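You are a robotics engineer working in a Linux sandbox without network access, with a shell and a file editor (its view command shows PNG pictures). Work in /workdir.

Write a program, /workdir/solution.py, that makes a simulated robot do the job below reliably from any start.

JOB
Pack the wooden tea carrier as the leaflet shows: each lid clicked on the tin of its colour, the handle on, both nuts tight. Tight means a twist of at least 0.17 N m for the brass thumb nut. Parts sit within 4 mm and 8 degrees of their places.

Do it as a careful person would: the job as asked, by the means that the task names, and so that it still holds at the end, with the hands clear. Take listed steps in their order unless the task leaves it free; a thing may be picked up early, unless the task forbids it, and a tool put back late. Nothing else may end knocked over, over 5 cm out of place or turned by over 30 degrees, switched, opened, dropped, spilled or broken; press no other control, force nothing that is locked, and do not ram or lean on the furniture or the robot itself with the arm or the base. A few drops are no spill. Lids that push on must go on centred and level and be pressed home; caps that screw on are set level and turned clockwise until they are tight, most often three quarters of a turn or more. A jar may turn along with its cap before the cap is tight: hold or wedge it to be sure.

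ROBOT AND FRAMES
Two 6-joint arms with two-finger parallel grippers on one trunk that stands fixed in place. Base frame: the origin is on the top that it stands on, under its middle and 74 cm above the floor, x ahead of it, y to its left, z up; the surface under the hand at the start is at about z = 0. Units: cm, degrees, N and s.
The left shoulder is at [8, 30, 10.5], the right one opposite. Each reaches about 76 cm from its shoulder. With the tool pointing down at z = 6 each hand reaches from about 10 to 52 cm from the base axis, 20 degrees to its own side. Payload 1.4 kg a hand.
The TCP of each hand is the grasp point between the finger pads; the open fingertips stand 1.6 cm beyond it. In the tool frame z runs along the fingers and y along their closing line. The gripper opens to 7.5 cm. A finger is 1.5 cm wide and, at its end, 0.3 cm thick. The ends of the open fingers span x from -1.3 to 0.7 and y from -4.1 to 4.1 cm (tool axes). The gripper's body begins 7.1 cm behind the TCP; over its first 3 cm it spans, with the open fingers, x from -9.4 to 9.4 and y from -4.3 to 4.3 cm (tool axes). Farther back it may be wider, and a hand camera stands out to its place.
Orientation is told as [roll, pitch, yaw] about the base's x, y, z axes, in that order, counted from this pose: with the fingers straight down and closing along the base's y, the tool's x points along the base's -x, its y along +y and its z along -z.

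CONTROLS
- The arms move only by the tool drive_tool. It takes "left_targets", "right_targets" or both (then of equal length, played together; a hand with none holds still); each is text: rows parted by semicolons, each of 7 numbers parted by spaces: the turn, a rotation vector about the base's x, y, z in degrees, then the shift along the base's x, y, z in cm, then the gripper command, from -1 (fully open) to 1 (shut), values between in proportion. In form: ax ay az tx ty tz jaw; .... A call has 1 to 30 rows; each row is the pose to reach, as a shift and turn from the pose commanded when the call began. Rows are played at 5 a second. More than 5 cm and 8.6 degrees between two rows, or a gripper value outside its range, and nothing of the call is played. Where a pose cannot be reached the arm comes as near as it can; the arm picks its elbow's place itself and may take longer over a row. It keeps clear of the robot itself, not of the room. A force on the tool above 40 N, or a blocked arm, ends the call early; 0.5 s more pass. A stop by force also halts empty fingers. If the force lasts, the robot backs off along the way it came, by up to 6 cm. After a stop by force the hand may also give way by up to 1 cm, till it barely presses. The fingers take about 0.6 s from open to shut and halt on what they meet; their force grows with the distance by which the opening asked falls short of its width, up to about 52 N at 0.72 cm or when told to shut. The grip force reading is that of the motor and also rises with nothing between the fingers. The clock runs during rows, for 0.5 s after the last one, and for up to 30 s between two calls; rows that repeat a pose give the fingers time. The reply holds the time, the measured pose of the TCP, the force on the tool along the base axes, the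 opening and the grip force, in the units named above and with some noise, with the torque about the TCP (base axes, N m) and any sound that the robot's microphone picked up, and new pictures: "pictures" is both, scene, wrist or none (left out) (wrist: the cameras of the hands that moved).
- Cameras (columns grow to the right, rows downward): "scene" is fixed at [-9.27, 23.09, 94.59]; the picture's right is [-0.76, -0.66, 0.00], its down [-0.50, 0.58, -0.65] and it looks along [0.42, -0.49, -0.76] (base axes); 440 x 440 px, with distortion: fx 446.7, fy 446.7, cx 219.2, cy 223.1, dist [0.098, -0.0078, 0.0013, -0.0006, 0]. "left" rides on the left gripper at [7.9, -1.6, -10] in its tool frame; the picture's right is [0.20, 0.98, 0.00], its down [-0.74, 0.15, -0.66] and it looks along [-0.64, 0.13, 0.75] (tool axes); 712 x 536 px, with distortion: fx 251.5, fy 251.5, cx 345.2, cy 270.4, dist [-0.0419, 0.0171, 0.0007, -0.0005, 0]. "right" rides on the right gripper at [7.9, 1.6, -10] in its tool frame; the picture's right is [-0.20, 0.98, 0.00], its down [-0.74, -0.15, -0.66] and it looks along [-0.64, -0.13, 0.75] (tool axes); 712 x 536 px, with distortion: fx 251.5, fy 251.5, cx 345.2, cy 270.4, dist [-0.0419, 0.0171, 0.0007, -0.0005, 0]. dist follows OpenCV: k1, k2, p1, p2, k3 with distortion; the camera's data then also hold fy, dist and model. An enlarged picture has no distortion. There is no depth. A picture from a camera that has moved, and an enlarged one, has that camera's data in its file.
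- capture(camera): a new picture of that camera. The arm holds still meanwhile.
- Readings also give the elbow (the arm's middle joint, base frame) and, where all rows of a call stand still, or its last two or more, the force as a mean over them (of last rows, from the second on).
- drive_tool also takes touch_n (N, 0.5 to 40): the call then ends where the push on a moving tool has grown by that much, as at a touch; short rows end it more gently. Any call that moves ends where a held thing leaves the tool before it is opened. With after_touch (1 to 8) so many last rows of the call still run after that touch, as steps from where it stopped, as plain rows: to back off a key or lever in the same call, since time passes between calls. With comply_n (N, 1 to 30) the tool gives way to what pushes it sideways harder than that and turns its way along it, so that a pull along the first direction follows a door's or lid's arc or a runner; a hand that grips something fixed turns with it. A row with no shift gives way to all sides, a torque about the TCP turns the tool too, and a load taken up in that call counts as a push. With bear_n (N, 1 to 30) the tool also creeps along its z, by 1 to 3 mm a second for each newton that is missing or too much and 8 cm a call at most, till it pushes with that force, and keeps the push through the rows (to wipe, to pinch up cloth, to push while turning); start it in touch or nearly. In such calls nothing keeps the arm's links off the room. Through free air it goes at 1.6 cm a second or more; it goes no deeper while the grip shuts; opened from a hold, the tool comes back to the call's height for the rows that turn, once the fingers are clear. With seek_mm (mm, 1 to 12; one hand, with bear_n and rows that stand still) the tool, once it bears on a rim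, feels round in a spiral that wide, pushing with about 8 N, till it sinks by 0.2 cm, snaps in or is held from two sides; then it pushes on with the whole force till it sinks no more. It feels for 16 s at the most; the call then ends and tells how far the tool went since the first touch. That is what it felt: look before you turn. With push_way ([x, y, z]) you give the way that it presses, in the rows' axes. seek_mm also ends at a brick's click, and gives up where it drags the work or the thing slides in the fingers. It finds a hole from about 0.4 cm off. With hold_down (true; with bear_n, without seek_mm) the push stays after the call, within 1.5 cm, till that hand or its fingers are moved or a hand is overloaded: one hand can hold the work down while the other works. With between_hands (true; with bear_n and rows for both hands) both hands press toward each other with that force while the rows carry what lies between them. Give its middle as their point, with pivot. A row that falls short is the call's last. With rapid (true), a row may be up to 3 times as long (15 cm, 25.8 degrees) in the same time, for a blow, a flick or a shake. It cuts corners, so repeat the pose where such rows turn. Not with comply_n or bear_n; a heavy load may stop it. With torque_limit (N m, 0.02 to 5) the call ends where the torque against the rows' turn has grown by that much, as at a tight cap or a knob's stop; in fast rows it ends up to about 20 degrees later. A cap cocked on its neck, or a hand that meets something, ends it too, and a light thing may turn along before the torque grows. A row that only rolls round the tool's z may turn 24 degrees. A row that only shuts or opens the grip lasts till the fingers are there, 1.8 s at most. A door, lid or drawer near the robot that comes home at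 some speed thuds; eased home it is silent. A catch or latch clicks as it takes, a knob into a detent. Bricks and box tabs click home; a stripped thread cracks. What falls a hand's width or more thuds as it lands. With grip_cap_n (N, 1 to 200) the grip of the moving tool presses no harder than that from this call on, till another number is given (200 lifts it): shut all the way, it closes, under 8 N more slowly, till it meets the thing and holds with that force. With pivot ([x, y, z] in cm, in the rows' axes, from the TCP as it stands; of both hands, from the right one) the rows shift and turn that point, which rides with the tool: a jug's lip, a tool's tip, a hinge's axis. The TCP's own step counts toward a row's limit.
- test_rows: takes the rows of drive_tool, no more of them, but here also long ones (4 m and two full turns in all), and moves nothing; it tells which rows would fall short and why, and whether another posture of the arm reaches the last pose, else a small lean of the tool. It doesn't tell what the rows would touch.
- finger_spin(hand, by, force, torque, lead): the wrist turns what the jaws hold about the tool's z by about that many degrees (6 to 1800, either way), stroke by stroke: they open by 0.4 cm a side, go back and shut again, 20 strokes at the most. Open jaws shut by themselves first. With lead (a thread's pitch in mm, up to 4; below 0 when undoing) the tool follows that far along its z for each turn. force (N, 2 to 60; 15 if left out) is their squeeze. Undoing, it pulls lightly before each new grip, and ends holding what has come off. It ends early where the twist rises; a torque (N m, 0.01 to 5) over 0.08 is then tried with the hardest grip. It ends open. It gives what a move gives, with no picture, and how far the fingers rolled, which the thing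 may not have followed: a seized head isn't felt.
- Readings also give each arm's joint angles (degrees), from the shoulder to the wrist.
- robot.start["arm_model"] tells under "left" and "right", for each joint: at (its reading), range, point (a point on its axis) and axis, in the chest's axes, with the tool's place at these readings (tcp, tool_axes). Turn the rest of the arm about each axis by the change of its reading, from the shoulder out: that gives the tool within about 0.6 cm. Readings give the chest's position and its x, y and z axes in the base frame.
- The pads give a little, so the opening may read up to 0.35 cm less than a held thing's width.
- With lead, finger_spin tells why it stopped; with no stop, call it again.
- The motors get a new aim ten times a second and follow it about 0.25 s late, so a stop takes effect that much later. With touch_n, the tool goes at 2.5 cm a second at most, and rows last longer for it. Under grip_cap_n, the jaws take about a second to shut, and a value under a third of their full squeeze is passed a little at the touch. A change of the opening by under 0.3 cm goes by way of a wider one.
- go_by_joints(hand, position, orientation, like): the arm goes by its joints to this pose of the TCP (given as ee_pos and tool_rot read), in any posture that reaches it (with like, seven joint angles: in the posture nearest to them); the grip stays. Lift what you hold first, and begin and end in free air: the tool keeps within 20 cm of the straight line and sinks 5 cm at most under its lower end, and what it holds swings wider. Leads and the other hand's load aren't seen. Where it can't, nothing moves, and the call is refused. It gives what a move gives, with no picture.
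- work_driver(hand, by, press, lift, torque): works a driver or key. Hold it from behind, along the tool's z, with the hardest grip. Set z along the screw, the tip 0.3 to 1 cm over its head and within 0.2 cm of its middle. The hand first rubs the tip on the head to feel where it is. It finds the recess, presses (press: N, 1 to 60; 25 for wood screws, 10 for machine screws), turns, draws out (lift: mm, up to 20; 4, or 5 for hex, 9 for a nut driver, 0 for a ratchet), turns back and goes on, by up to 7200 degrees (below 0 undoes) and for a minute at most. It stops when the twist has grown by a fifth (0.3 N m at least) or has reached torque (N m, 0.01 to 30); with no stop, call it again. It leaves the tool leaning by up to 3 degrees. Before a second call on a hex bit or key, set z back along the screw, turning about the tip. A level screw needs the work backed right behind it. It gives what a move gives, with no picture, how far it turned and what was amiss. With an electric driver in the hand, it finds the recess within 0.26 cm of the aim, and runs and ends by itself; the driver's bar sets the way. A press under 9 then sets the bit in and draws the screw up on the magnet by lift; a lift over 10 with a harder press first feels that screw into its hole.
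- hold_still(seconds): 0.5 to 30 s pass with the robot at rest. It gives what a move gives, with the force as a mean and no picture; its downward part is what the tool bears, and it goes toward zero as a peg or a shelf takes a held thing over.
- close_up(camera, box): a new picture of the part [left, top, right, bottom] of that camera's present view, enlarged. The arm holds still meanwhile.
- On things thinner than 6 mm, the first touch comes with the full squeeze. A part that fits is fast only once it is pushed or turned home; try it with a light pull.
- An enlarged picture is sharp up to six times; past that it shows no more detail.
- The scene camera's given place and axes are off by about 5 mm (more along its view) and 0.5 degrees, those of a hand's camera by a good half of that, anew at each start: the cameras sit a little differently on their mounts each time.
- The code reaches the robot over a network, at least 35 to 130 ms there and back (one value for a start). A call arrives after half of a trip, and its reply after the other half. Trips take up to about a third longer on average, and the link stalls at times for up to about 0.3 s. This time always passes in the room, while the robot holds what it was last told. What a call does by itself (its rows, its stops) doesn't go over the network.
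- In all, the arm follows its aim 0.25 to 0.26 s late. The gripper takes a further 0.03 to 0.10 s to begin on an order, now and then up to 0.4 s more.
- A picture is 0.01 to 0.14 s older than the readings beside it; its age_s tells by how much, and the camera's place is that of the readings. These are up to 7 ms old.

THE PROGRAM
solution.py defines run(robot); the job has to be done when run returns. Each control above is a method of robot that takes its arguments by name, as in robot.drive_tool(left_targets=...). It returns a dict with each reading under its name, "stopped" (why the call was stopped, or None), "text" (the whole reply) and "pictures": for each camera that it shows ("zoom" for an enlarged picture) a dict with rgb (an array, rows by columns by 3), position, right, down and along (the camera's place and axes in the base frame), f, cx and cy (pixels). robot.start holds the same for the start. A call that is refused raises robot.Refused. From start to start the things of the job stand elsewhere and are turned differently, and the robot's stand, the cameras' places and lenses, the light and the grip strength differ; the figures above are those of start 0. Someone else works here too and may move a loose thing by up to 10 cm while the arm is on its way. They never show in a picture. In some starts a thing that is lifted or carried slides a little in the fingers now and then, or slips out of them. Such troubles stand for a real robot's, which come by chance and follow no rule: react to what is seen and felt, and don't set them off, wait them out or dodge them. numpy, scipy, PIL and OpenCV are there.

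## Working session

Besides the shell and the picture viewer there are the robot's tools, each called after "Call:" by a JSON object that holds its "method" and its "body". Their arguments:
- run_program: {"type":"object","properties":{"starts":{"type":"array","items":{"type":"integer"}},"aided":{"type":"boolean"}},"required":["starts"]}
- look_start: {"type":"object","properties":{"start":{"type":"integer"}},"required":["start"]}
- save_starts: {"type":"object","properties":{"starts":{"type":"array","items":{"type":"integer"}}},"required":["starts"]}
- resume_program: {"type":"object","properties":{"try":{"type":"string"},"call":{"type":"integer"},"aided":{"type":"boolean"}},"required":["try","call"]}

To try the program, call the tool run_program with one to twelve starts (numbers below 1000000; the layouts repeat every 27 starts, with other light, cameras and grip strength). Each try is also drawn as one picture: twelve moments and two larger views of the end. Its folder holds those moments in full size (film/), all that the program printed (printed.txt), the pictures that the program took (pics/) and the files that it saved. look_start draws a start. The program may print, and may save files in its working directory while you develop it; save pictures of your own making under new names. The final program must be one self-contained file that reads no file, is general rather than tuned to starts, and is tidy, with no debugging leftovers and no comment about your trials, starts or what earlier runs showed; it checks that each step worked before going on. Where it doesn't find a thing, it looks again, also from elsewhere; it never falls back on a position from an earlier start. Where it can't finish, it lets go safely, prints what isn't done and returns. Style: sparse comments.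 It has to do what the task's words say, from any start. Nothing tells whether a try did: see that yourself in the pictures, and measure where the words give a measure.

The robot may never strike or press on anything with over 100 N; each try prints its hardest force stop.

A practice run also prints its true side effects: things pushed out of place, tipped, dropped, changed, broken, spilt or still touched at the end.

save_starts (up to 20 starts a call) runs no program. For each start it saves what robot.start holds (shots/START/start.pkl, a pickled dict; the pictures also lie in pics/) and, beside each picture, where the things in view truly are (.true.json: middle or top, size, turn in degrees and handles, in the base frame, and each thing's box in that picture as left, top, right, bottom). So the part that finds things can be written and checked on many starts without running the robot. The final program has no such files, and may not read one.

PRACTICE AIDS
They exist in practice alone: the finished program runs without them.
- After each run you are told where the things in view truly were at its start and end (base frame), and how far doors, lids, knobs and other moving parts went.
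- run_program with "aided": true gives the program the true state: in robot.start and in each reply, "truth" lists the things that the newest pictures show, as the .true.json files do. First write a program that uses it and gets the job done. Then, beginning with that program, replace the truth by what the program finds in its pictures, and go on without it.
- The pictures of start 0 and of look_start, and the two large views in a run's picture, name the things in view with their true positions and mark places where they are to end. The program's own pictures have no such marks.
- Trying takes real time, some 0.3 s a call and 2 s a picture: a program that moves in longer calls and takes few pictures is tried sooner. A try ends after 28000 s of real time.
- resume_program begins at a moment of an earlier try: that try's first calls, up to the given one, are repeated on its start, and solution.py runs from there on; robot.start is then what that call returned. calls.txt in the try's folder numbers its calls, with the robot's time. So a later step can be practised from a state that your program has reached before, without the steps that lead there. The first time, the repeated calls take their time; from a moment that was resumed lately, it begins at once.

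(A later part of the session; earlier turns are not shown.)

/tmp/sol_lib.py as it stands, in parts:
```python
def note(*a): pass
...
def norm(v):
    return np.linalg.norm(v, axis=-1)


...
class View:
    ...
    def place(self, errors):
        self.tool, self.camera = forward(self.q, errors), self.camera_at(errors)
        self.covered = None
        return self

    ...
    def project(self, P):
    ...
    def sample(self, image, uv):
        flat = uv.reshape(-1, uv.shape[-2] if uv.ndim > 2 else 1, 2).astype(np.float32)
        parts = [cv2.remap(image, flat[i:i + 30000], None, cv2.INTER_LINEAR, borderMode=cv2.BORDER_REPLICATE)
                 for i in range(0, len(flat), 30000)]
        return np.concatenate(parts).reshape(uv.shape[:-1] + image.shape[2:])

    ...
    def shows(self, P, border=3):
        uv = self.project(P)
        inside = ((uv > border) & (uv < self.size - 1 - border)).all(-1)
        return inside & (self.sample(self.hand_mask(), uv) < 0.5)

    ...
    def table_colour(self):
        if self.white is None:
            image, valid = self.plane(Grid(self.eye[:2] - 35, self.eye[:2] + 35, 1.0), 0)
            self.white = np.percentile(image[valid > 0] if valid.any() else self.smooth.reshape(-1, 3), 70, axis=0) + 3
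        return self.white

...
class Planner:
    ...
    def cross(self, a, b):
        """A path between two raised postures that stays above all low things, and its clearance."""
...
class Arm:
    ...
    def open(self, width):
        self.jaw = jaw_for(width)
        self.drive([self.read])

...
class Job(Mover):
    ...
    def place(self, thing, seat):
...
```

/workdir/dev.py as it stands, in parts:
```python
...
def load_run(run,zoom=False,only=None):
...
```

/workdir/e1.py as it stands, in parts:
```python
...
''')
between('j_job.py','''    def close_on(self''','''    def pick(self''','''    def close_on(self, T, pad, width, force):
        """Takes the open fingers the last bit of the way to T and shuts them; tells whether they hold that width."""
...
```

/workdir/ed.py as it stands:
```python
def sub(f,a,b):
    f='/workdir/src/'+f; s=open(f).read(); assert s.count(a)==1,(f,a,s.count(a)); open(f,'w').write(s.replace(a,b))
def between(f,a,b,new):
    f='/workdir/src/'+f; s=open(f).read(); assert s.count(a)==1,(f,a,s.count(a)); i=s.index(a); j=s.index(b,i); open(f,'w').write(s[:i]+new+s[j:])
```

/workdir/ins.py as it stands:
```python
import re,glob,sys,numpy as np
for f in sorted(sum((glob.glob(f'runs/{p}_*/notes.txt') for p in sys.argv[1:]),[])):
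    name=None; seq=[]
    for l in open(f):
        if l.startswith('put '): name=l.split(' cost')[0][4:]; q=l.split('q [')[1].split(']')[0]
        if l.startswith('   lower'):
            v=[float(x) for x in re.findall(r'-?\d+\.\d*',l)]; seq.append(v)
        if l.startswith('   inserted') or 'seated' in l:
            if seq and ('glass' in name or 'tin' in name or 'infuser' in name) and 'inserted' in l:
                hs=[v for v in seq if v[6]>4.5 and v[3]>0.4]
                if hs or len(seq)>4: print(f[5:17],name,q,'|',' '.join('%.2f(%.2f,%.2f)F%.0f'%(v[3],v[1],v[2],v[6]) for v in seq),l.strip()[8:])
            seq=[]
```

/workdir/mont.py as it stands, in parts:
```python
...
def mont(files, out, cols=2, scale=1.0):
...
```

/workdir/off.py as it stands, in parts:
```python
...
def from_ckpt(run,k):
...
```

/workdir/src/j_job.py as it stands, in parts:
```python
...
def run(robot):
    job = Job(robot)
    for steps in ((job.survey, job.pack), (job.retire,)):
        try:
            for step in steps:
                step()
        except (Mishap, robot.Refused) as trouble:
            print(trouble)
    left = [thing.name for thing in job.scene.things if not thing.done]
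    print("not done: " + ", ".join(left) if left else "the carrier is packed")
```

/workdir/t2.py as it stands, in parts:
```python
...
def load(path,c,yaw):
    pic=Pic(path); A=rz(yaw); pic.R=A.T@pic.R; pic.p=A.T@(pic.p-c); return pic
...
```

```bash
cd /workdir && cat src/d_cal.py src/f_plan.py; head -c 600 runs/029_start103/calls.txt
```

```text
# ---------------------------------------------------------------- calibration

TABLE = (np.array([-14.0, -94.0]), np.array([74.0, 22.0]))


class Calibration:
    """Kalman filter over the arm's errors and the carrier's place, fed with views of the carrier."""

    def __init__(self, place=(0.0, 0.0, 0.0)):
        self.state = np.r_[NO_ERRORS, place]
        self.cov = spread(*ERROR_SPREAD, 2, 2, 6)

    @property
    def errors(self):
        return self.state[:-3]

    @property
    def carrier(self):
        return carrier_pose(self.state[-3:])

    def moved(self, place):
        """A copy for a carrier that now stands at about this place."""
        other = Calibration(place)
        other.state[:-3], other.cov = self.errors, self.cov.copy()
        other.loosen(0.7, 2.5)
        return other

    def loosen(self, shift, spin):
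        self.cov[-3:, -3:] += spread(shift, shift, spin)

    def sensitivity(self, view, state):
        """How the carrier would appear in the view for this state, and how that changes with state and joint play."""
        def appears(s, play=0.0):
            return view.camera @ inverse(view.camera_at(s[:-3], play)) @ carrier_pose(s[-3:])

        T = appears(state)
        J = np.array([difference(appears(state + d), T) for d in 0.01 * np.eye(len(state))]).T * 100
        K = np.array([difference(appears(state, d), T) for d in np.diag(JOINT_PLAY)]).T
        return T, J, K @ K.T + spread(.02, .02, .02, .03, .03, .03)

    def match(self, view, blockers=(), seeds=1):
        view.place(self.errors)
        T, J, noise = self.sensitivity(view, self.state)
        cov = J @ self.cov @ J.T + noise
        reach = np.clip(3 * np.sqrt(np.trace(cov[:3, :3])), 0.5, 1.5)
        starts = [np.zeros(6)] + list(np.random.default_rng(0).multivariate_normal(np.zeros(6), cov, seeds - 1))
        return max((Fit([view], Frame(), T, 4 * cov, reach, blockers, nudged(T, s)) for s in starts),
                   key=lambda fit: fit.support)

    def learn(self, view, fit):
        state = self.state
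        for _ in range(3):
            T, J, noise = self.sensitivity(view, state)
            noise = noise + fit.cov
            gain = self.cov @ J.T @ np.linalg.inv(J @ self.cov @ J.T + noise)
            state = self.state + gain @ (difference(fit.pose, T) + J @ (state - self.state))
        keep = np.eye(len(state)) - gain @ J
        self.state, self.cov = state, keep @ self.cov @ keep.T + gain @ noise @ gain.T


def carrier_pose(place):
    return pose([place[0], place[1], 0], turn(2, place[2]))


def posts(carrier):
    return [(POST, carrier @ pose([x, 0, 0])) for x in (-POST_X, POST_X)]


class Frame:
    """The carrier's tray and posts as one shape to fit."""

    def edges(self, eye):
        tray = CARRIER.edges(eye)
        seen = ~hidden(tray[0], eye, posts(pose()))
        sets = [[column[seen] for column in tray]]
        for _, T in posts(pose()):
            P, *rest = POST.edges(eye - T[:3, 3])
            sets.append([P + T[:3, 3], *rest])
        return tuple(np.concatenate(column) for column in zip(*sets))


def guess_board(views, board, is_wood, others=()):
    """The place (x, y, yaw up to a half turn) where a wooden rectangle fits the views best."""
    grid = Grid(*TABLE, 0.5)
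    total, seen = 0, 0
    for view in views:
        image, valid = view.plane(grid, board.height)
        wood = is_wood(*np.moveaxis((image + 3) / view.table_colour(), -1, 0))
        total, seen = total + valid * np.where(wood, 1.0, -1.0), seen + valid
    evidence = total / np.maximum(seen, 1)
    for shape, T in others:
        evidence[shape.distance(apply(inverse(T), grid.points + Z)) < 0.5] = -1
    offsets, best = grid.offsets(norm(board.half) + 2), (-np.inf,)
    for yaw in range(0, 180, 3):
        gap = (abs(offsets @ turn(2, yaw)[:2, :2]) - board.half).max(-1)
        score = convolve(evidence, np.where(gap < 0, 1.0, -0.5 * (gap < 2)))
        best = max(best, (score.max(), *grid.points.reshape(-1, 3)[score.argmax(), :2], yaw))
    return np.array(best[1:], float)


def dark_wood(r, g, b):
    return (g < 0.55) & (r > 1.02 * g) & (r < 2.2 * g) & (b > 0.55 * g)


def light_wood(r, g, b):
    return (r > 1.12 * g) & (r < 1.6 * g) & (b > 0.55 * g) & (b < 0.92 * g)


def calibrate(views):
    """Finds the carrier in the views and learns the arm's errors from it; None if it isn't there."""
    place = guess_board(views, CARRIER, dark_wood)
    outline = apply(carrier_pose(place), [(x, y, DECK) for x, y, _ in CARRIER.pockets])
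    views = sorted(views, key=lambda v: -v.shows(outline).sum() + norm(v.eye - outline.mean(0)) / 20)
    tries = []
    for first in views[:3]:
        for flip in (0, 180):
            cal = Calibration(place + [0, 0, flip])
            fit = cal.match(first, seeds=6)
            tries.append((fit.support, fit.count, cal, first, fit))
        support, count, cal, view, fit = max(tries, key=lambda t: t[0])
        if support > 0.8 and count > 150:
            break
    if support < 0.65:
        return None
    cal.learn(view.place(cal.errors), fit)
    for _ in range(2):
        for other in [v for v in views if v is not view]:
            fit = cal.match(other, seeds=2)
            if fit.support > 0.65 and fit.count > 80:
                cal.learn(other, fit)
                views.remove(other)
    return cal


# ---------------------------------------------------------------- planning

HOVER, CRUISE_FLOOR, TIP_GAP, MOST_EASE = 16.5, 9.3, 0.22, 4.0
RISES = ((0, 0), (-0.4, 3), (0.4, 3), (-0.9, 3), (0.9, 3), (-1.0, 7), (1.0, 7), (-1.6, 2.5))  # outward slope, from what height
FIXTURES = [(Round([(5.6, 0, 0), (5.6, 7, 0), (4.5, 7.1, 0), (4.5, 95, 0)], shoulder=7), pose()),
            (Wall((0, 22, 0), -Y), pose())]


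def gaps_to(P, obstacles, far=3.0):
    """The least distance of each row of points from the obstacles, up to far."""
    P = np.float32(P)
    best = np.full(len(P), far)
    low, high = P.min(1), P.max(1)
    for shape, T in obstacles:
        if np.isfinite(shape.reach):
            middle = apply(T, shape.height / 2 * Z)
            span = norm(T[:3, :2]) * shape.radius + abs(T[:3, 2]) * shape.height / 2 + far
            rows = ((low < middle + span) & (high > middle - span)).all(1)
            if rows.any():
                Q = P[rows][:, (P[rows, :, 2] < middle[2] + span[2]).any(0)]
                local = (Q - np.float32(T[:3, 3])) @ np.float32(T[:3, :3])
                best[rows] = np.minimum(best[rows], shape.distance(local).min(1))
        else:
            best = np.minimum(best, shape.distance(P[:, ::2]).min(1))
    return best


def own_gap(tool, skin):
    """About how far the hand is from where the controller stops it, short of the arm's base and its plate."""
    x, y, z = np.moveaxis(np.float32(apply(tool, skin) - ARM_AXIS), -1, 0)
    dome = np.sqrt(x * x + y * y + np.maximum(z, 0) ** 2) - np.where(skin[:, 0] > 1, 6.0, 6.9)
    plate = corner_gap(corner_gap(abs(x) - 3.2, abs(y) - 9.2), z + 6.5) - 2
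    return np.minimum(dome, plate).min(1)


def table_gap(tool, skin, flare=0.05):
    """How high the hand is above the table, less a margin that grows away from the fingertips."""
    return (apply(tool, skin)[..., 2] - flare * np.maximum(norm(skin) - 4, 0)).min(-1)


class Planner:
    """Plans for one state of the hand: its opening, the skin of what it holds and what is in its way."""

    def __init__(self, scene, arm, without, width, load=np.zeros((0, 3))):
        self.errors, self.obstacles, self.clutter = scene.cal.errors, scene.obstacles(without), scene.clutter
        self.arm, self.width, self.skin, self.load = arm, width, hand_skin(width), load
        self.graze = 0.0  # slack for a load that starts out against a neighbour

    def solve(self, T):
        q = joints_for(T, self.errors)
        return q, (joint_room(q) > JOINT_MARGIN) & (norm((forward(q, self.errors) - T)[..., :3, 3]) < 0.03)

    def clearance(self, q, slack=0.0):
        """The least gap of arm, hand and load in each posture; the load's counts as wider by slack."""
        tool = forward(q, self.errors)
        gaps = [gaps_to(apply(tool, self.skin), self.obstacles), own_gap(tool, self.skin[::2]) + 0.3,
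                apply(tool, BODY_SKIN[-80:])[..., 2].min(1),
                gaps_to(link_points(q, tool), self.obstacles, LINK_RADIUS + 3) - LINK_RADIUS]
        if len(self.load) and np.isfinite(slack).all():
            gaps.append(gaps_to(apply(tool, self.load), self.obstacles) + slack)
        return np.min(gaps, 0)

    def leaned(self, T, pivot):
        """The joints for these poses, each leaned outward about its pivot as little as the wrist needs."""
        lean = np.arange(0, 46, 1.0)
        hub = T[:, :3, 3] - T[:, :3, :3] @ TOOL - ARM_AXIS
        facing = turn(2, heading(hub))[:, None]
        R = facing @ turn(1, -lean) @ np.swapaxes(facing, -1, -2)
        arm = (R @ (T[:, :3, 3] - pivot)[:, None, :, None])[..., 0]
        q, ok = self.solve(pose(pivot[:, None] + arm, R @ T[:, None, :3, :3]))
        first = ok.argmax(1)
        return q[np.arange(len(T)), first], ok.any(1), lean[first]

    def rise(self, T, depth=0.0):
        """A path from T, depth deep in a seat, up to the cruising height, as straight as may be, and its cost."""
        height = max(HOVER - T[2, 3], 0.01)
        lift = np.linspace(0, height, int(height / 0.8) + 2)
        out = unit((T[:3, 3] - ARM_AXIS) * [1, 1, 0])
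        side, best = np.cross(Z, out), (None, np.inf)
        drifts = [(slope * out, straight) for slope, straight in RISES] + [(slope * side, depth + 0.5) for slope in (-0.5, 0.5)]
        for drift, straight in drifts:
            poses = shifted(np.repeat(T[None], len(lift), 0), lift[:, None] * Z + np.maximum(lift - straight, 0)[:, None] * drift)
            q, ok, lean = self.leaned(poses, poses[:, :3, 3])
            if ok.all():
                gaps = self.clearance(q, np.maximum(1.3 + depth - lift, self.graze))
                wanted = np.minimum(gaps[0] + 0.15 * lift, 1.3)
                cost = 8 * np.maximum(wanted - gaps, 0).max() + lean.max() / 18 + norm(drift) / 2
                best = min(best, (q, cost if gaps.min() > min(gaps[0] - 0.1, 0.1) else np.inf), key=lambda option: option[1])
                if best[1] < 0.5:
                    break
        return best

    def cross(self, a, b):
        """A path between two raised postures that stays above all low things, and its clearance."""
        t = np.linspace(0, 1, int(norm((b - a) * [1, 1, 1, 0.5, 0.5, 0.3]) / 2.5) + 8)[:, None]
        arches = itertools.product((0, 5, 11, -6, -13), (0, 5, 10, 17), (4, 11))
        best = (np.inf,)
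        for effort, back, up, steep in sorted(((abs(b) + u + s - 4) / 25, b, u, s) for b, u, s in arches):
            if effort > best[0]:
                break
            bump = np.sin(np.pi / 2 * np.minimum(1, steep * np.minimum(t, 1 - t)))
            q = a + t * (b - a) + bump * np.array([0, -back, -up, back + up, 0, 0])
            q = np.clip(q, np.minimum(JOINT_LOW, np.minimum(a, b)), np.maximum(JOINT_HIGH - JOINT_MARGIN, np.maximum(a, b)))
            lowest = apply(forward(q, self.errors), np.r_[self.skin[::4], self.load])[..., 2].min(1)
            gaps = np.minimum(self.clearance(q), lowest - min(CRUISE_FLOOR, lowest[0], lowest[-1]) + 2)
            wanted = np.minimum(np.minimum(gaps[0] + 10 * t, gaps[-1] + 10 * (1 - t))[:, 0], 2.0)
            best = min(best, (4 * np.maximum(wanted - gaps, 0).max() + effort, q, gaps.min()), key=lambda option: option[0])
        return best[1:]

    def rate(self, T, depth, roll):
        """Costs of working at the poses T, which must be reached straight from above."""
        q, ok = self.solve(eased(T, self.errors)[0])
        raised, lean = eased(shifted(T, (depth + 0.4) * Z), self.errors)
        above, high = self.solve(raised)
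        low = table_gap(T, self.skin)
        ok &= high & (abs(q[:, 5]) < roll) & (lean < MOST_EASE) & (low > -0.3)
        gaps, free = np.full(len(T), -9.0), np.zeros(len(T))
        if ok.any():
            gaps[ok] = self.clearance(q[ok], np.inf)
            free[ok] = gaps_to(apply(T[ok], self.skin[::2]), self.clutter, 1.0)
        spare = np.minimum(joint_room(q), joint_room(above))
        cost = (5 * np.maximum(1.1 - gaps, 0) ** 2 + 0.2 * (3 - gaps) + 0.8 * (1 - free) + 10 * np.maximum(0.1 - low, 0)
                + 0.2 * np.maximum(2.5 - spare, 0) + (q[:, 5] / 160) ** 2 + lean)
        return np.where(gaps > 0.1, cost, np.inf)

    def allowed(self, path):
        """Close to the arm's own base, the controller has the last word."""
        return own_gap(forward(path), self.skin[::2]).min() > 2.5 or self.arm.reaches(path[::-1], self.width)

    def choose(self, T, depth, roll=113, bias=0.0):
        """The best of these working poses: its cost, the pose and the path up from it."""
        cost, best = self.rate(T, depth, roll) + bias, (np.inf, None, None)
        for i in np.argsort(cost)[:6]:
            if cost[i] >= best[0]:
                break
            path, penalty = self.rise(T[i], depth)
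            if path is None or not self.allowed(path):
                continue
            best = min(best, (cost[i] + penalty, T[i], path), key=lambda option: option[0])
            if penalty < 1.2:
                break
        return best


def grip_for(kind, lean, along=-2.8):
    """The tool's pose in the frame of a part that it holds; the fingertips stay above the part's foot."""
    R = hand_pose(np.zeros(3), 0, lean)[:3, :3]
    tips = ((FINGER_SKIN - kind.pad) @ R[2]).min()
    return pose([0 if kind.circle else along, 0, max(kind.height, TIP_GAP - tips)] - R @ kind.pad, R)


def righting_grips(kind, T):
    """Like grip_for, for a fallen part at T: from above, with the hand leaning along it one way or the other."""
    pad = np.clip(2.25 - kind.shape.radius, kind.pad[2], 1.1) * Z
    hold = apply(T, (kind.height if tilt(T) < 135 else kind.shape.height - kind.height) * Z)
    for yaw, lean in itertools.product((0, 180), range(-42, 49, 6)):
        tool = hand_pose(hold, heading(T[:3, 2]) + yaw, lean) @ pose(-pad)
        lift = max(TIP_GAP - table_gap(tool, hand_skin(kind.width)), 0)
        if lift < 0.6:
            yield inverse(T) @ shifted(tool, lift * Z)


def release_for(kind, grip):
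    """The cost and pose in which to let go of a part: upright, at a slant from which it rights itself, or lying."""
    if not kind.circle:
        return 0, pose()
    foot, middle, options = kind.shape.radius_at(0.1), kind.shape.height / 2, []
    tipping, barrier = np.degrees(np.arctan2(foot, middle)), np.hypot(foot, middle) - middle
    for slant in (0, 0.3 * tipping, 0.55 * tipping, 0.8 * tipping, 90, 100):
        rests = spun(kind.shape.resting(slant), np.arange(0, 360, 3))
        rest = rests[(rests @ grip)[:, 2, 2].argmin()]
        drop = max(0.2 - table_gap(rest @ grip, hand_skin(kind.width), 0.2), 0)
        cost = 3 * (slant / tipping) ** 2 + 2 * drop / barrier if slant < tipping else slant / 10 + drop
        options.append((cost, shifted(rest, drop * Z)))
    return min(options, key=lambda option: option[0])


def spun(T, yaws):
    return T @ pose(R=turn(2, np.array(yaws, float)))
1 2.2 s drive_tool
2 6.2 s drive_tool
3 6.3 s capture
4 8.3 s drive_tool
5 8.3 s capture
6 10.6 s drive_tool
7 10.6 s capture
8 12.9 s drive_tool
9 12.9 s capture
10 15.2 s drive_tool
11 15.2 s capture
12 17.5 s drive_tool
13 17.5 s capture
14 19.6 s drive_tool
15 19.6 s capture
16 21.7 s drive_tool
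17 21.7 s capture
18 23.8 s drive_tool
19 23.8 s capture
20 35.6 s drive_tool
21 35.7 s capture
22 38.9 s drive_tool
23 39.0 s capture
24 41.8 s drive_tool
25 41.9 s capture
26 46.6 s drive_tool
27 50.8 s drive_tool
28 50.8 s capture
29 53.8 s drive_tool
30 53.9 s capture
31 56.7 s drive_tool
32 56
```

```bash
cd /workdir && ls shots | tr '\n' ' '; python3 - <<'EOF'
import json
d=json.load(open('shots/3/pics/000_scene.true.json')); print([t['name'] for t in d['things']], [k for k in d if k!='things'])
EOF
cat mont.py; ls runs/029_start103/pics | head -12
```

```text
0 1 10 11 12 13 14 15 16 17 18 19 2 20 21 22 23 24 25 26 3 4 5 6 7 8 9 ['wooden tea carrier', 'tea glass', 'tea glass', 'tea glass', 'tea glass', 'tea glass', 'tea glass', 'red tin', 'blue tin', 'green tin', 'yellow tin', 'tea infuser', 'wooden handle bar', 'red lid', 'blue lid', 'green lid'] ['time_s']
import sys, cv2, numpy as np
def mont(files, out, cols=2, scale=1.0):
    ims=[cv2.imread(f) if isinstance(f,str) else f for f in files]
    ims=[cv2.resize(i,None,fx=scale,fy=scale,interpolation=cv2.INTER_CUBIC if scale>1 else cv2.INTER_AREA) for i in ims]
    h=max(i.shape[0] for i in ims); w=max(i.shape[1] for i in ims)
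    rows=(len(ims)+cols-1)//cols
    M=np.zeros((rows*h,cols*w,3),np.uint8)
    for k,i in enumerate(ims):
        M[k//cols*h:k//cols*h+i.shape[0], k%cols*w:k%cols*w+i.shape[1]]=i
    cv2.imwrite(out,M)
if __name__=="__main__":
    mont(sys.argv[4:],sys.argv[1],int(sys.argv[2]),float(sys.argv[3]))
000_left.json
000_left.png
000_right.json
000_right.png
000_scene.json
000_scene.png
004_right.json
004_right.png
006_right.json
006_right.png
008_right.json
008_right.png
```

```bash
cd /workdir && python3 - <<'EOF'
import cv2,numpy as np
from mont import mont
ims=[]
for s in range(27):
    im=cv2.imread(f'shots/{s}/pics/000_scene.png')[40:240,20:220]
    ims.append(im)
mont(ims,'v/a.png',7,1.0)
EOF
```

```text
(no output)
```

View /workdir/v/a.png

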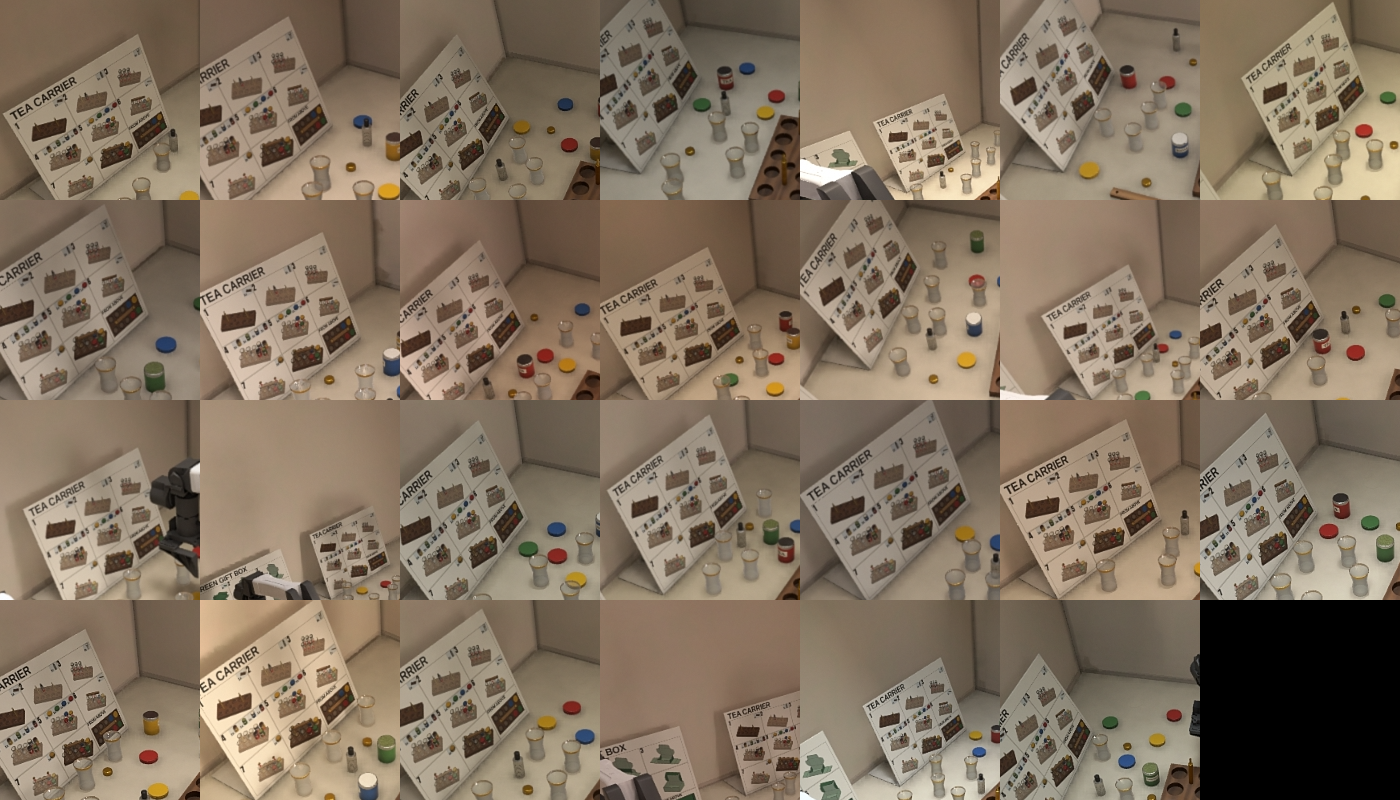

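```bash
cd /workdir && cat > t44.py <<'EOF'
from off import *
ims=[]
for run in sorted(glob.glob('runs/027_*')+glob.glob('runs/028_*')+glob.glob('runs/029_*')):
    job=from_ckpt(run,0); sc=job.scene; lf=sc.walls[0][0]
    L,V=load_run(run,only={7,8,9}); V=[v.place(sc.cal.errors) for v in V if v]
    up=np.cross(lf.normal,lf.across); up*=np.sign(up[2]); right=np.cross(up,lf.normal)
    p=lf.point-0.3*lf.normal; p=p-up*p[2]/up[2]
    # right end of the right-most leaflet
    ends=np.array(lf.openings).ravel()[1:-1]; pts=[p+(e-p@lf.across)*lf.across for e in ends]; e=max(pts,key=lambda x:x@right)
    u,v=np.meshgrid(np.arange(-22,1,0.1),np.arange(12,0,-0.1))
    P=e+u[...,None]*right+v[...,None]*up
    view=min((w for w in V),key=lambda w:norm(w.eye-P[60,150])+100*(1-w.shows(P[::10,::10]).mean()))
    im=np.uint8(np.clip(view.sample(view.smooth,view.project(P))/view.table_colour()*230,0,255))[...,::-1].copy()
    cv2.putText(im,run.split('start')[1],(2,12),0,0.4,(0,0,255)); ims.append(im)
mont(ims,'v/a.png',5,1.3)
EOF
python3 t44.py
```

```text
(no output)
```

View /workdir/v/a.png

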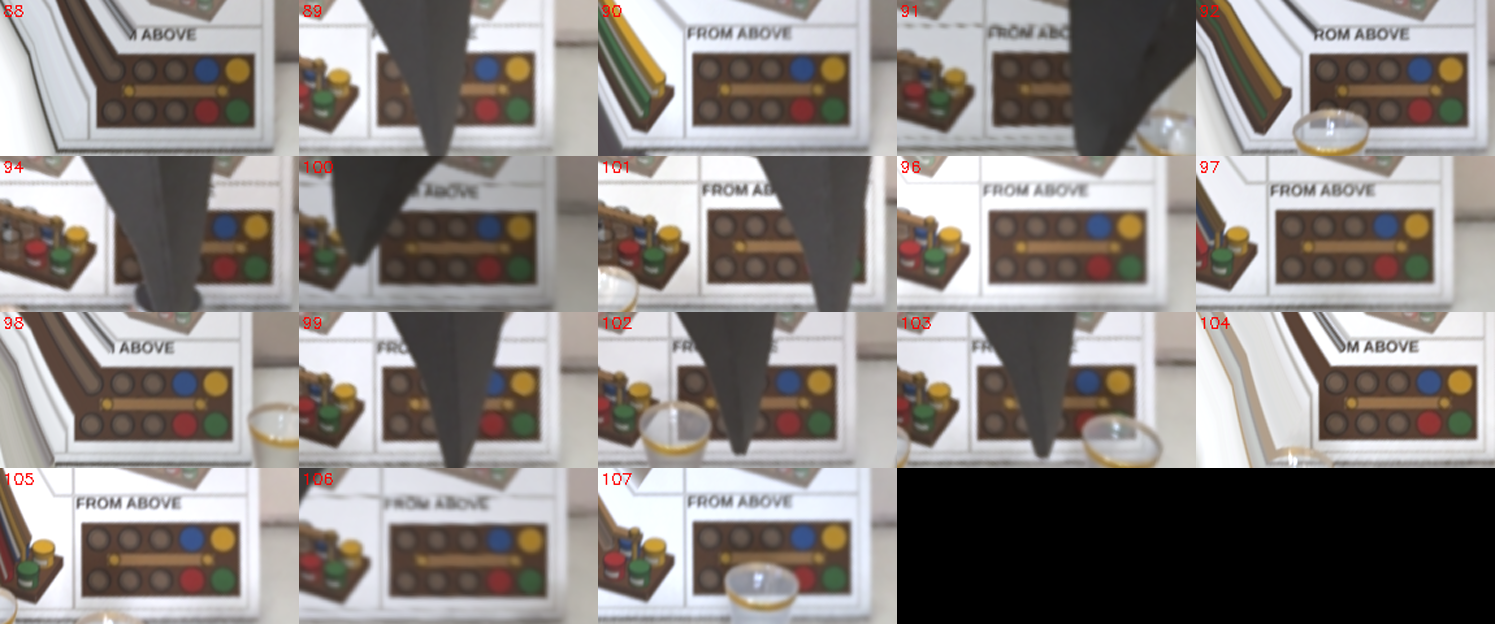

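```bash
cd /workdir && python3 - <<'EOF'
from ed import *
sub('j_job.py','''        except (Mishap, robot.Refused) as trouble:
            print(trouble)
''','''        except Exception as trouble:
            print(trouble)
            note(__import__("traceback").format_exc())  #DBG
''')
EOF
sed -i "s/print(f\[5:17\]/print(f[5:17]/; s/if hs or len(seq)>4/if hs or len(seq)>6/" ins.py; python3 build.py
```

```text
(no output)
```

Call:
{"method": "run_program", "body": {"starts": [12,33,58,66,100,96]}}

```text
start 12: the program ran to its end; ended at 1675 s after 940 calls; force stops 0; side effects: none; picture: runs/030_start12/film.png
truly, at the start (base frame, cm): wooden tea carrier middle [19.3, -20.7, 6.5], turned -90.0 degrees; tea glass middle [39.7, -4.8, 3.8], turned 37.0 degrees; tea glass middle [32.7, -30.1, 3.8], turned -169.0 degrees; tea glass middle [35.3, -42.4, 3.8], turned -139.0 degrees; tea glass middle [31.2, -22.2, 3.8], turned -78.0 degrees; tea glass middle [48.9, -14.2, 3.8], turned 39.0 degrees; tea glass middle [45.4, -25.6, 3.8], turned -150.0 degrees; red tin middle [20.4, -42.1, 2.9], turned 23.0 degrees; blue tin middle [5.5, -45.7, 2.9], turned 61.0 degrees; green tin middle [33.5, -61.4, 2.9], turned 78.0 degrees; yellow tin middle [15.5, -52.6, 2.9], turned -6.0 degrees; tea infuser middle [46.8, -33.5, 3.9], turned 24.0 degrees; wooden handle bar middle [17.1, -0.5, 0.7], turned -1.0 degrees; red lid middle [48.8, -40.7, 0.6], turned -121.0 degrees; blue lid middle [48.8, -51.7, 0.6], turned -128.0 degrees; green lid middle [40.2, -13.7, 0.6], turned 24.0 degrees
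truly, at the end (base frame, cm): wooden tea carrier middle [21.3, -20.6, 6.5], turned -84.0 degrees; tea glass middle [24.8, -14.0, 4.6], turned -167.0 degrees; tea glass middle [17.3, -21.1, 4.6], turned -148.0 degrees; tea glass middle [25.5, -20.1, 4.6], turned -133.0 degrees; tea glass middle [16.6, -14.8, 4.6], turned -87.0 degrees; tea glass middle [24.3, -8.0, 4.6], turned -8.0 degrees; tea glass middle [16.0, -8.7, 4.6], turned -39.0 degrees; red tin middle [17.9, -27.1, 3.7], turned 171.0 degrees; blue tin middle [26.0, -26.4, 3.7], turned -83.0 degrees; green tin middle [18.4, -33.3, 3.7], turned 122.0 degrees; yellow tin middle [26.6, -32.5, 3.7], turned 15.0 degrees; tea infuser middle [20.9, -17.4, 4.7], turned 67.0 degrees; wooden handle bar middle [21.4, -20.6, 11.4], turned 95.0 degrees; red lid middle [17.9, -27.1, 6.4], turned -56.0 degrees; blue lid middle [26.0, -26.4, 6.4], turned 73.0 degrees; green lid middle [18.4, -33.3, 6.4], turned -75.0 degrees
the red tin didn't go into place
the carrier is packed
calls 941 shots 176 cpu 302

start 33: the program ran to its end; ended at 1462 s after 723 calls; force stops 0; side effects: none; picture: runs/030_start33/film.png
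truly, at the start (base frame, cm): wooden tea carrier middle [24.9, -28.9, 6.5], turned -74.0 degrees; tea glass middle [49.4, -13.4, 3.8], turned 125.0 degrees; tea glass middle [64.1, -13.0, 3.8], turned 56.0 degrees; tea glass middle [45.5, -34.7, 3.8], turned 67.0 degrees; tea glass middle [55.4, -34.4, 3.8], turned 61.0 degrees; tea glass middle [52.8, -24.9, 3.8], turned -154.0 degrees; tea glass middle [32.7, -51.7, 3.8], turned 2.0 degrees; red tin middle [47.0, -62.8, 2.9], turned -63.0 degrees; blue tin middle [14.7, -52.9, 2.9], turned -10.0 degrees; green tin middle [32.8, -63.6, 2.9], turned -82.0 degrees; yellow tin middle [24.9, -53.6, 2.9], turned -56.0 degrees; tea infuser middle [39.7, -62.3, 3.9], turned 161.0 degrees; wooden handle bar middle [43.3, -4.9, 0.7], turned 2.0 degrees; red lid middle [54.7, -46.0, 0.6], turned 24.0 degrees; blue lid middle [42.3, -53.9, 0.6], turned -66.0 degrees; green lid middle [54.9, -63.4, 0.6], turned -95.0 degrees
truly, at the end (base frame, cm): wooden tea carrier middle [25.2, -28.9, 6.5], turned -76.0 degrees; tea glass middle [18.2, -17.9, 4.6], turned -132.0 degrees; tea glass middle [26.2, -15.9, 4.6], turned 129.0 degrees; tea glass middle [21.1, -30.0, 4.6], turned 28.0 degrees; tea glass middle [29.3, -28.1, 4.6], turned -1.0 degrees; tea glass middle [27.8, -22.0, 4.6], turned -155.0 degrees; tea glass middle [19.8, -23.8, 4.6], turned 98.0 degrees; red tin middle [22.8, -35.9, 3.7], turned -64.0 degrees; blue tin middle [30.6, -34.0, 3.7], turned 170.0 degrees; green tin middle [24.2, -42.0, 3.7], turned -160.0 degrees; yellow tin middle [32.2, -39.9, 3.7], turned -42.0 degrees; tea infuser middle [24.4, -26.0, 4.7], turned 70.0 degrees; wooden handle bar middle [25.2, -29.0, 11.4], turned -77.0 degrees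; red lid middle [22.8, -35.9, 6.4], turned -7.0 degrees; blue lid middle [30.6, -34.0, 6.4], turned 46.0 degrees; green lid middle [24.2, -42.0, 6.4], turned -137.0 degrees
the carrier is packed
calls 724 shots 147 cpu 244

start 58: the program ran to its end; ended at 1493 s after 717 calls; force stops 0; side effects: none; picture: runs/030_start58/film.png
truly, at the start (base frame, cm): wooden tea carrier middle [22.5, -35.9, 6.5], turned -93.0 degrees; tea glass middle [50.5, -11.3, 3.8], turned 171.0 degrees; tea glass middle [38.6, -27.1, 3.8], turned 84.0 degrees; tea glass middle [42.9, -52.8, 3.8], turned -10.0 degrees; tea glass middle [42.7, -39.9, 3.8], turned 83.0 degrees; tea glass middle [53.0, -54.2, 3.8], turned 73.0 degrees; tea glass middle [50.4, -71.8, 3.8], turned 40.0 degrees; red tin middle [13.2, -69.3, 2.9], turned -123.0 degrees; blue tin middle [-0.9, -57.7, 2.9], turned 19.0 degrees; green tin middle [4.7, -49.1, 2.9], turned 164.0 degrees; yellow tin middle [16.2, -57.1, 2.9], turned -53.0 degrees; tea infuser middle [49.4, -24.8, 3.9], turned -28.0 degrees; wooden handle bar middle [30.8, -13.7, 0.7], turned -171.0 degrees; red lid middle [41.1, -64.0, 0.6], turned 74.0 degrees; blue lid middle [33.6, -82.2, 0.6], turned -58.0 degrees; green lid middle [36.3, -73.5, 0.6], turned 29.0 degrees
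truly, at the end (base frame, cm): wooden tea carrier middle [23.8, -36.0, 6.5], turned -97.0 degrees; tea glass middle [28.8, -30.5, 4.6], turned -99.0 degrees; tea glass middle [20.6, -29.5, 4.6], turned 121.0 degrees; tea glass middle [21.5, -23.2, 4.6], turned 81.0 degrees; tea glass middle [19.7, -35.4, 4.6], turned 8.0 degrees; tea glass middle [27.9, -36.5, 4.6], turned 23.0 degrees; tea glass middle [29.5, -24.3, 4.6], turned 94.0 degrees; red tin middle [19.0, -41.6, 3.7], turned -100.0 degrees; blue tin middle [27.2, -42.7, 3.7], turned -152.0 degrees; green tin middle [18.2, -47.7, 3.7], turned 172.0 degrees; yellow tin middle [26.3, -48.8, 3.7], turned -38.0 degrees; tea infuser middle [24.1, -32.8, 4.7], turned -73.0 degrees; wooden handle bar middle [23.8, -35.9, 11.4], turned 82.0 degrees; red lid middle [19.0, -41.6, 6.4], turned 60.0 degrees; blue lid middle [27.2, -42.7, 6.4], turned 131.0 degrees; green lid middle [18.2, -47.7, 6.4], turned -143.0 degrees
the carrier is packed
calls 718 shots 151 cpu 226

start 66: the program ran to its end; ended at 1589 s after 806 calls; force stops 0; side effects: none; picture: runs/030_start66/film.png
truly, at the start (base frame, cm): wooden tea carrier middle [19.3, -20.7, 6.5], turned -90.0 degrees; tea glass middle [39.7, -4.8, 3.8], turned 37.0 degrees; tea glass middle [32.7, -30.1, 3.8], turned -169.0 degrees; tea glass middle [35.3, -42.4, 3.8], turned -139.0 degrees; tea glass middle [31.2, -22.2, 3.8], turned -78.0 degrees; tea glass middle [48.9, -14.2, 3.8], turned 39.0 degrees; tea glass middle [45.4, -25.6, 3.8], turned -150.0 degrees; red tin middle [20.4, -42.1, 2.9], turned 23.0 degrees; blue tin middle [5.5, -45.7, 2.9], turned 61.0 degrees; green tin middle [33.5, -61.4, 2.9], turned 78.0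 degrees; yellow tin middle [15.5, -52.6, 2.9], turned -6.0 degrees; tea infuser middle [46.8, -33.5, 3.9], turned 24.0 degrees; wooden handle bar middle [17.1, -0.5, 0.7], turned -1.0 degrees; red lid middle [48.8, -40.7, 0.6], turned -121.0 degrees; blue lid middle [48.8, -51.7, 0.6], turned -128.0 degrees; green lid middle [40.2, -13.7, 0.6], turned 24.0 degrees
truly, at the end (base frame, cm): wooden tea carrier middle [21.6, -20.7, 6.5], turned -83.0 degrees; tea glass middle [25.0, -14.1, 4.6], turned 81.0 degrees; tea glass middle [17.6, -21.2, 4.6], turned -145.0 degrees; tea glass middle [25.8, -20.2, 4.6], turned -132.0 degrees; tea glass middle [16.8, -15.1, 4.6], turned -85.0 degrees; tea glass middle [24.3, -8.0, 4.6], turned 10.0 degrees; tea glass middle [16.0, -8.9, 4.6], turned -37.0 degrees; red tin middle [18.4, -27.3, 3.7], turned 44.0 degrees; blue tin middle [26.4, -26.4, 3.7], turned -82.0 degrees; green tin middle [19.1, -33.5, 3.7], turned -5.0 degrees; yellow tin middle [27.2, -32.5, 3.7], turned 24.0 degrees; tea infuser middle [21.2, -17.5, 4.7], turned 76.0 degrees; wooden handle bar middle [21.7, -20.7, 11.4], turned 96.0 degrees; red lid middle [18.4, -27.3, 6.4], turned -69.0 degrees; blue lid middle [26.4, -26.4, 6.4], turned 75.0 degrees; green lid middle [19.1, -33.5, 6.4], turned -81.0 degrees
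the glass slipped out
the carrier is packed
calls 807 shots 162 cpu 288

start 100: the program ran to its end; ended at 1644 s after 772 calls; force stops 0; side effects: none; picture: runs/030_start100/film.png
truly, at the start (base frame, cm): wooden tea carrier middle [28.2, -30.3, 6.5], turned -88.0 degrees; tea glass middle [46.2, -36.6, 3.8], turned -106.0 degrees; tea glass middle [42.8, -54.1, 3.8], turned -5.0 degrees; tea glass middle [15.3, -42.7, 3.8], turned -2.0 degrees; tea glass middle [57.4, -8.9, 3.8], turned -3.0 degrees; tea glass middle [57.4, -26.3, 3.8], turned -108.0 degrees; tea glass middle [52.2, -46.3, 3.8], turned -60.0 degrees; red tin middle [36.8, -71.9, 2.9], turned 63.0 degrees; blue tin middle [31.8, -52.3, 2.9], turned 177.0 degrees; green tin middle [28.2, -70.9, 2.9], turned 132.0 degrees; yellow tin middle [17.8, -61.3, 2.9], turned 148.0 degrees; tea infuser middle [54.9, -56.1, 3.9], turned -37.0 degrees; wooden handle bar middle [28.5, -8.9, 0.7], turned -6.0 degrees; red lid middle [41.3, -63.6, 0.6], turned 178.0 degrees; blue lid middle [45.4, -23.5, 0.6], turned -110.0 degrees; green lid middle [27.8, -62.1, 0.6], turned -163.0 degrees
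truly, at the end (base frame, cm): wooden tea carrier middle [28.5, -30.2, 6.5], turned -88.0 degrees; tea glass middle [24.3, -24.1, 4.6], turned -45.0 degrees; tea glass middle [24.1, -17.9, 4.6], turned 113.0 degrees; tea glass middle [24.5, -30.4, 4.6], turned 60.0 degrees; tea glass middle [32.2, -17.8, 4.6], turned 97.0 degrees; tea glass middle [32.3, -23.9, 4.6], turned 179.0 degrees; tea glass middle [32.6, -30.2, 4.6], turned -65.0 degrees; red tin middle [24.6, -36.5, 3.7], turned 178.0 degrees; blue tin middle [32.9, -36.2, 3.7], turned -53.0 degrees; green tin middle [24.9, -42.7, 3.7], turned -8.0 degrees; yellow tin middle [33.0, -42.4, 3.7], turned 164.0 degrees; tea infuser middle [28.2, -27.0, 4.7], turned -13.0 degrees; wooden handle bar middle [28.4, -30.3, 11.4], turned 92.0 degrees; red lid middle [24.6, -36.5, 6.4], turned 172.0 degrees; blue lid middle [32.9, -36.2, 6.4], turned -19.0 degrees; green lid middle [24.9, -42.7, 6.4], turned 146.0 degrees
the glass isn't where it was
the carrier is packed
calls 773 shots 171 cpu 289

start 96: the program ran to its end; ended at 1570 s after 767 calls; force stops 0; side effects: none; picture: runs/030_start96/film.png
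truly, at the start (base frame, cm): wooden tea carrier middle [24.5, -35.0, 6.5], turned -92.0 degrees; tea glass middle [38.6, -25.4, 3.8], turned -23.0 degrees; tea glass middle [54.1, -25.4, 3.8], turned -57.0 degrees; tea glass middle [40.4, -43.5, 3.8], turned 11.0 degrees; tea glass middle [46.2, -17.5, 3.8], turned -73.0 degrees; tea glass middle [44.4, -56.3, 3.8], turned 36.0 degrees; tea glass middle [37.3, -36.4, 3.8], turned -3.0 degrees; red tin middle [14.0, -64.6, 2.9], turned 176.0 degrees; blue tin middle [6.4, -46.7, 2.9], turned 83.0 degrees; green tin middle [27.9, -75.6, 2.9], turned 97.0 degrees; yellow tin middle [36.1, -56.8, 2.9], turned -108.0 degrees; tea infuser middle [35.1, -64.8, 3.9], turned -163.0 degrees; wooden handle bar middle [23.9, -13.2, 0.7], turned 5.0 degrees; red lid middle [48.4, -45.5, 0.6], turned 46.0 degrees; blue lid middle [21.8, -57.7, 0.6], turned 166.0 degrees; green lid middle [50.0, -72.6, 0.6], turned 153.0 degrees
truly, at the end (base frame, cm): wooden tea carrier middle [24.6, -35.3, 6.5], turned -92.0 degrees; tea glass middle [20.5, -35.2, 4.6], turned -153.0 degrees; tea glass middle [29.2, -23.0, 4.6], turned -106.0 degrees; tea glass middle [21.0, -22.7, 4.6], turned 136.0 degrees; tea glass middle [29.0, -29.3, 4.6], turned -90.0 degrees; tea glass middle [28.8, -35.6, 4.6], turned -72.0 degrees; tea glass middle [20.9, -28.9, 4.6], turned 107.0 degrees; red tin middle [20.3, -41.4, 3.7], turned -167.0 degrees; blue tin middle [28.4, -41.6, 3.7], turned -68.0 degrees; green tin middle [20.1, -47.5, 3.7], turned -32.0 degrees; yellow tin middle [28.2, -47.9, 3.7], turned -117.0 degrees; tea infuser middle [24.7, -32.2, 4.7], turned -96.0 degrees; wooden handle bar middle [24.6, -35.2, 11.4], turned -92.0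 degrees; red lid middle [20.3, -41.4, 6.4], turned 13.0 degrees; blue lid middle [28.4, -41.6, 6.4], turned -54.0 degrees; green lid middle [20.1, -47.5, 6.4], turned 137.0 degrees
the red tin has swung in the fingers
the carrier is packed
calls 768 shots 158 cpu 256
```

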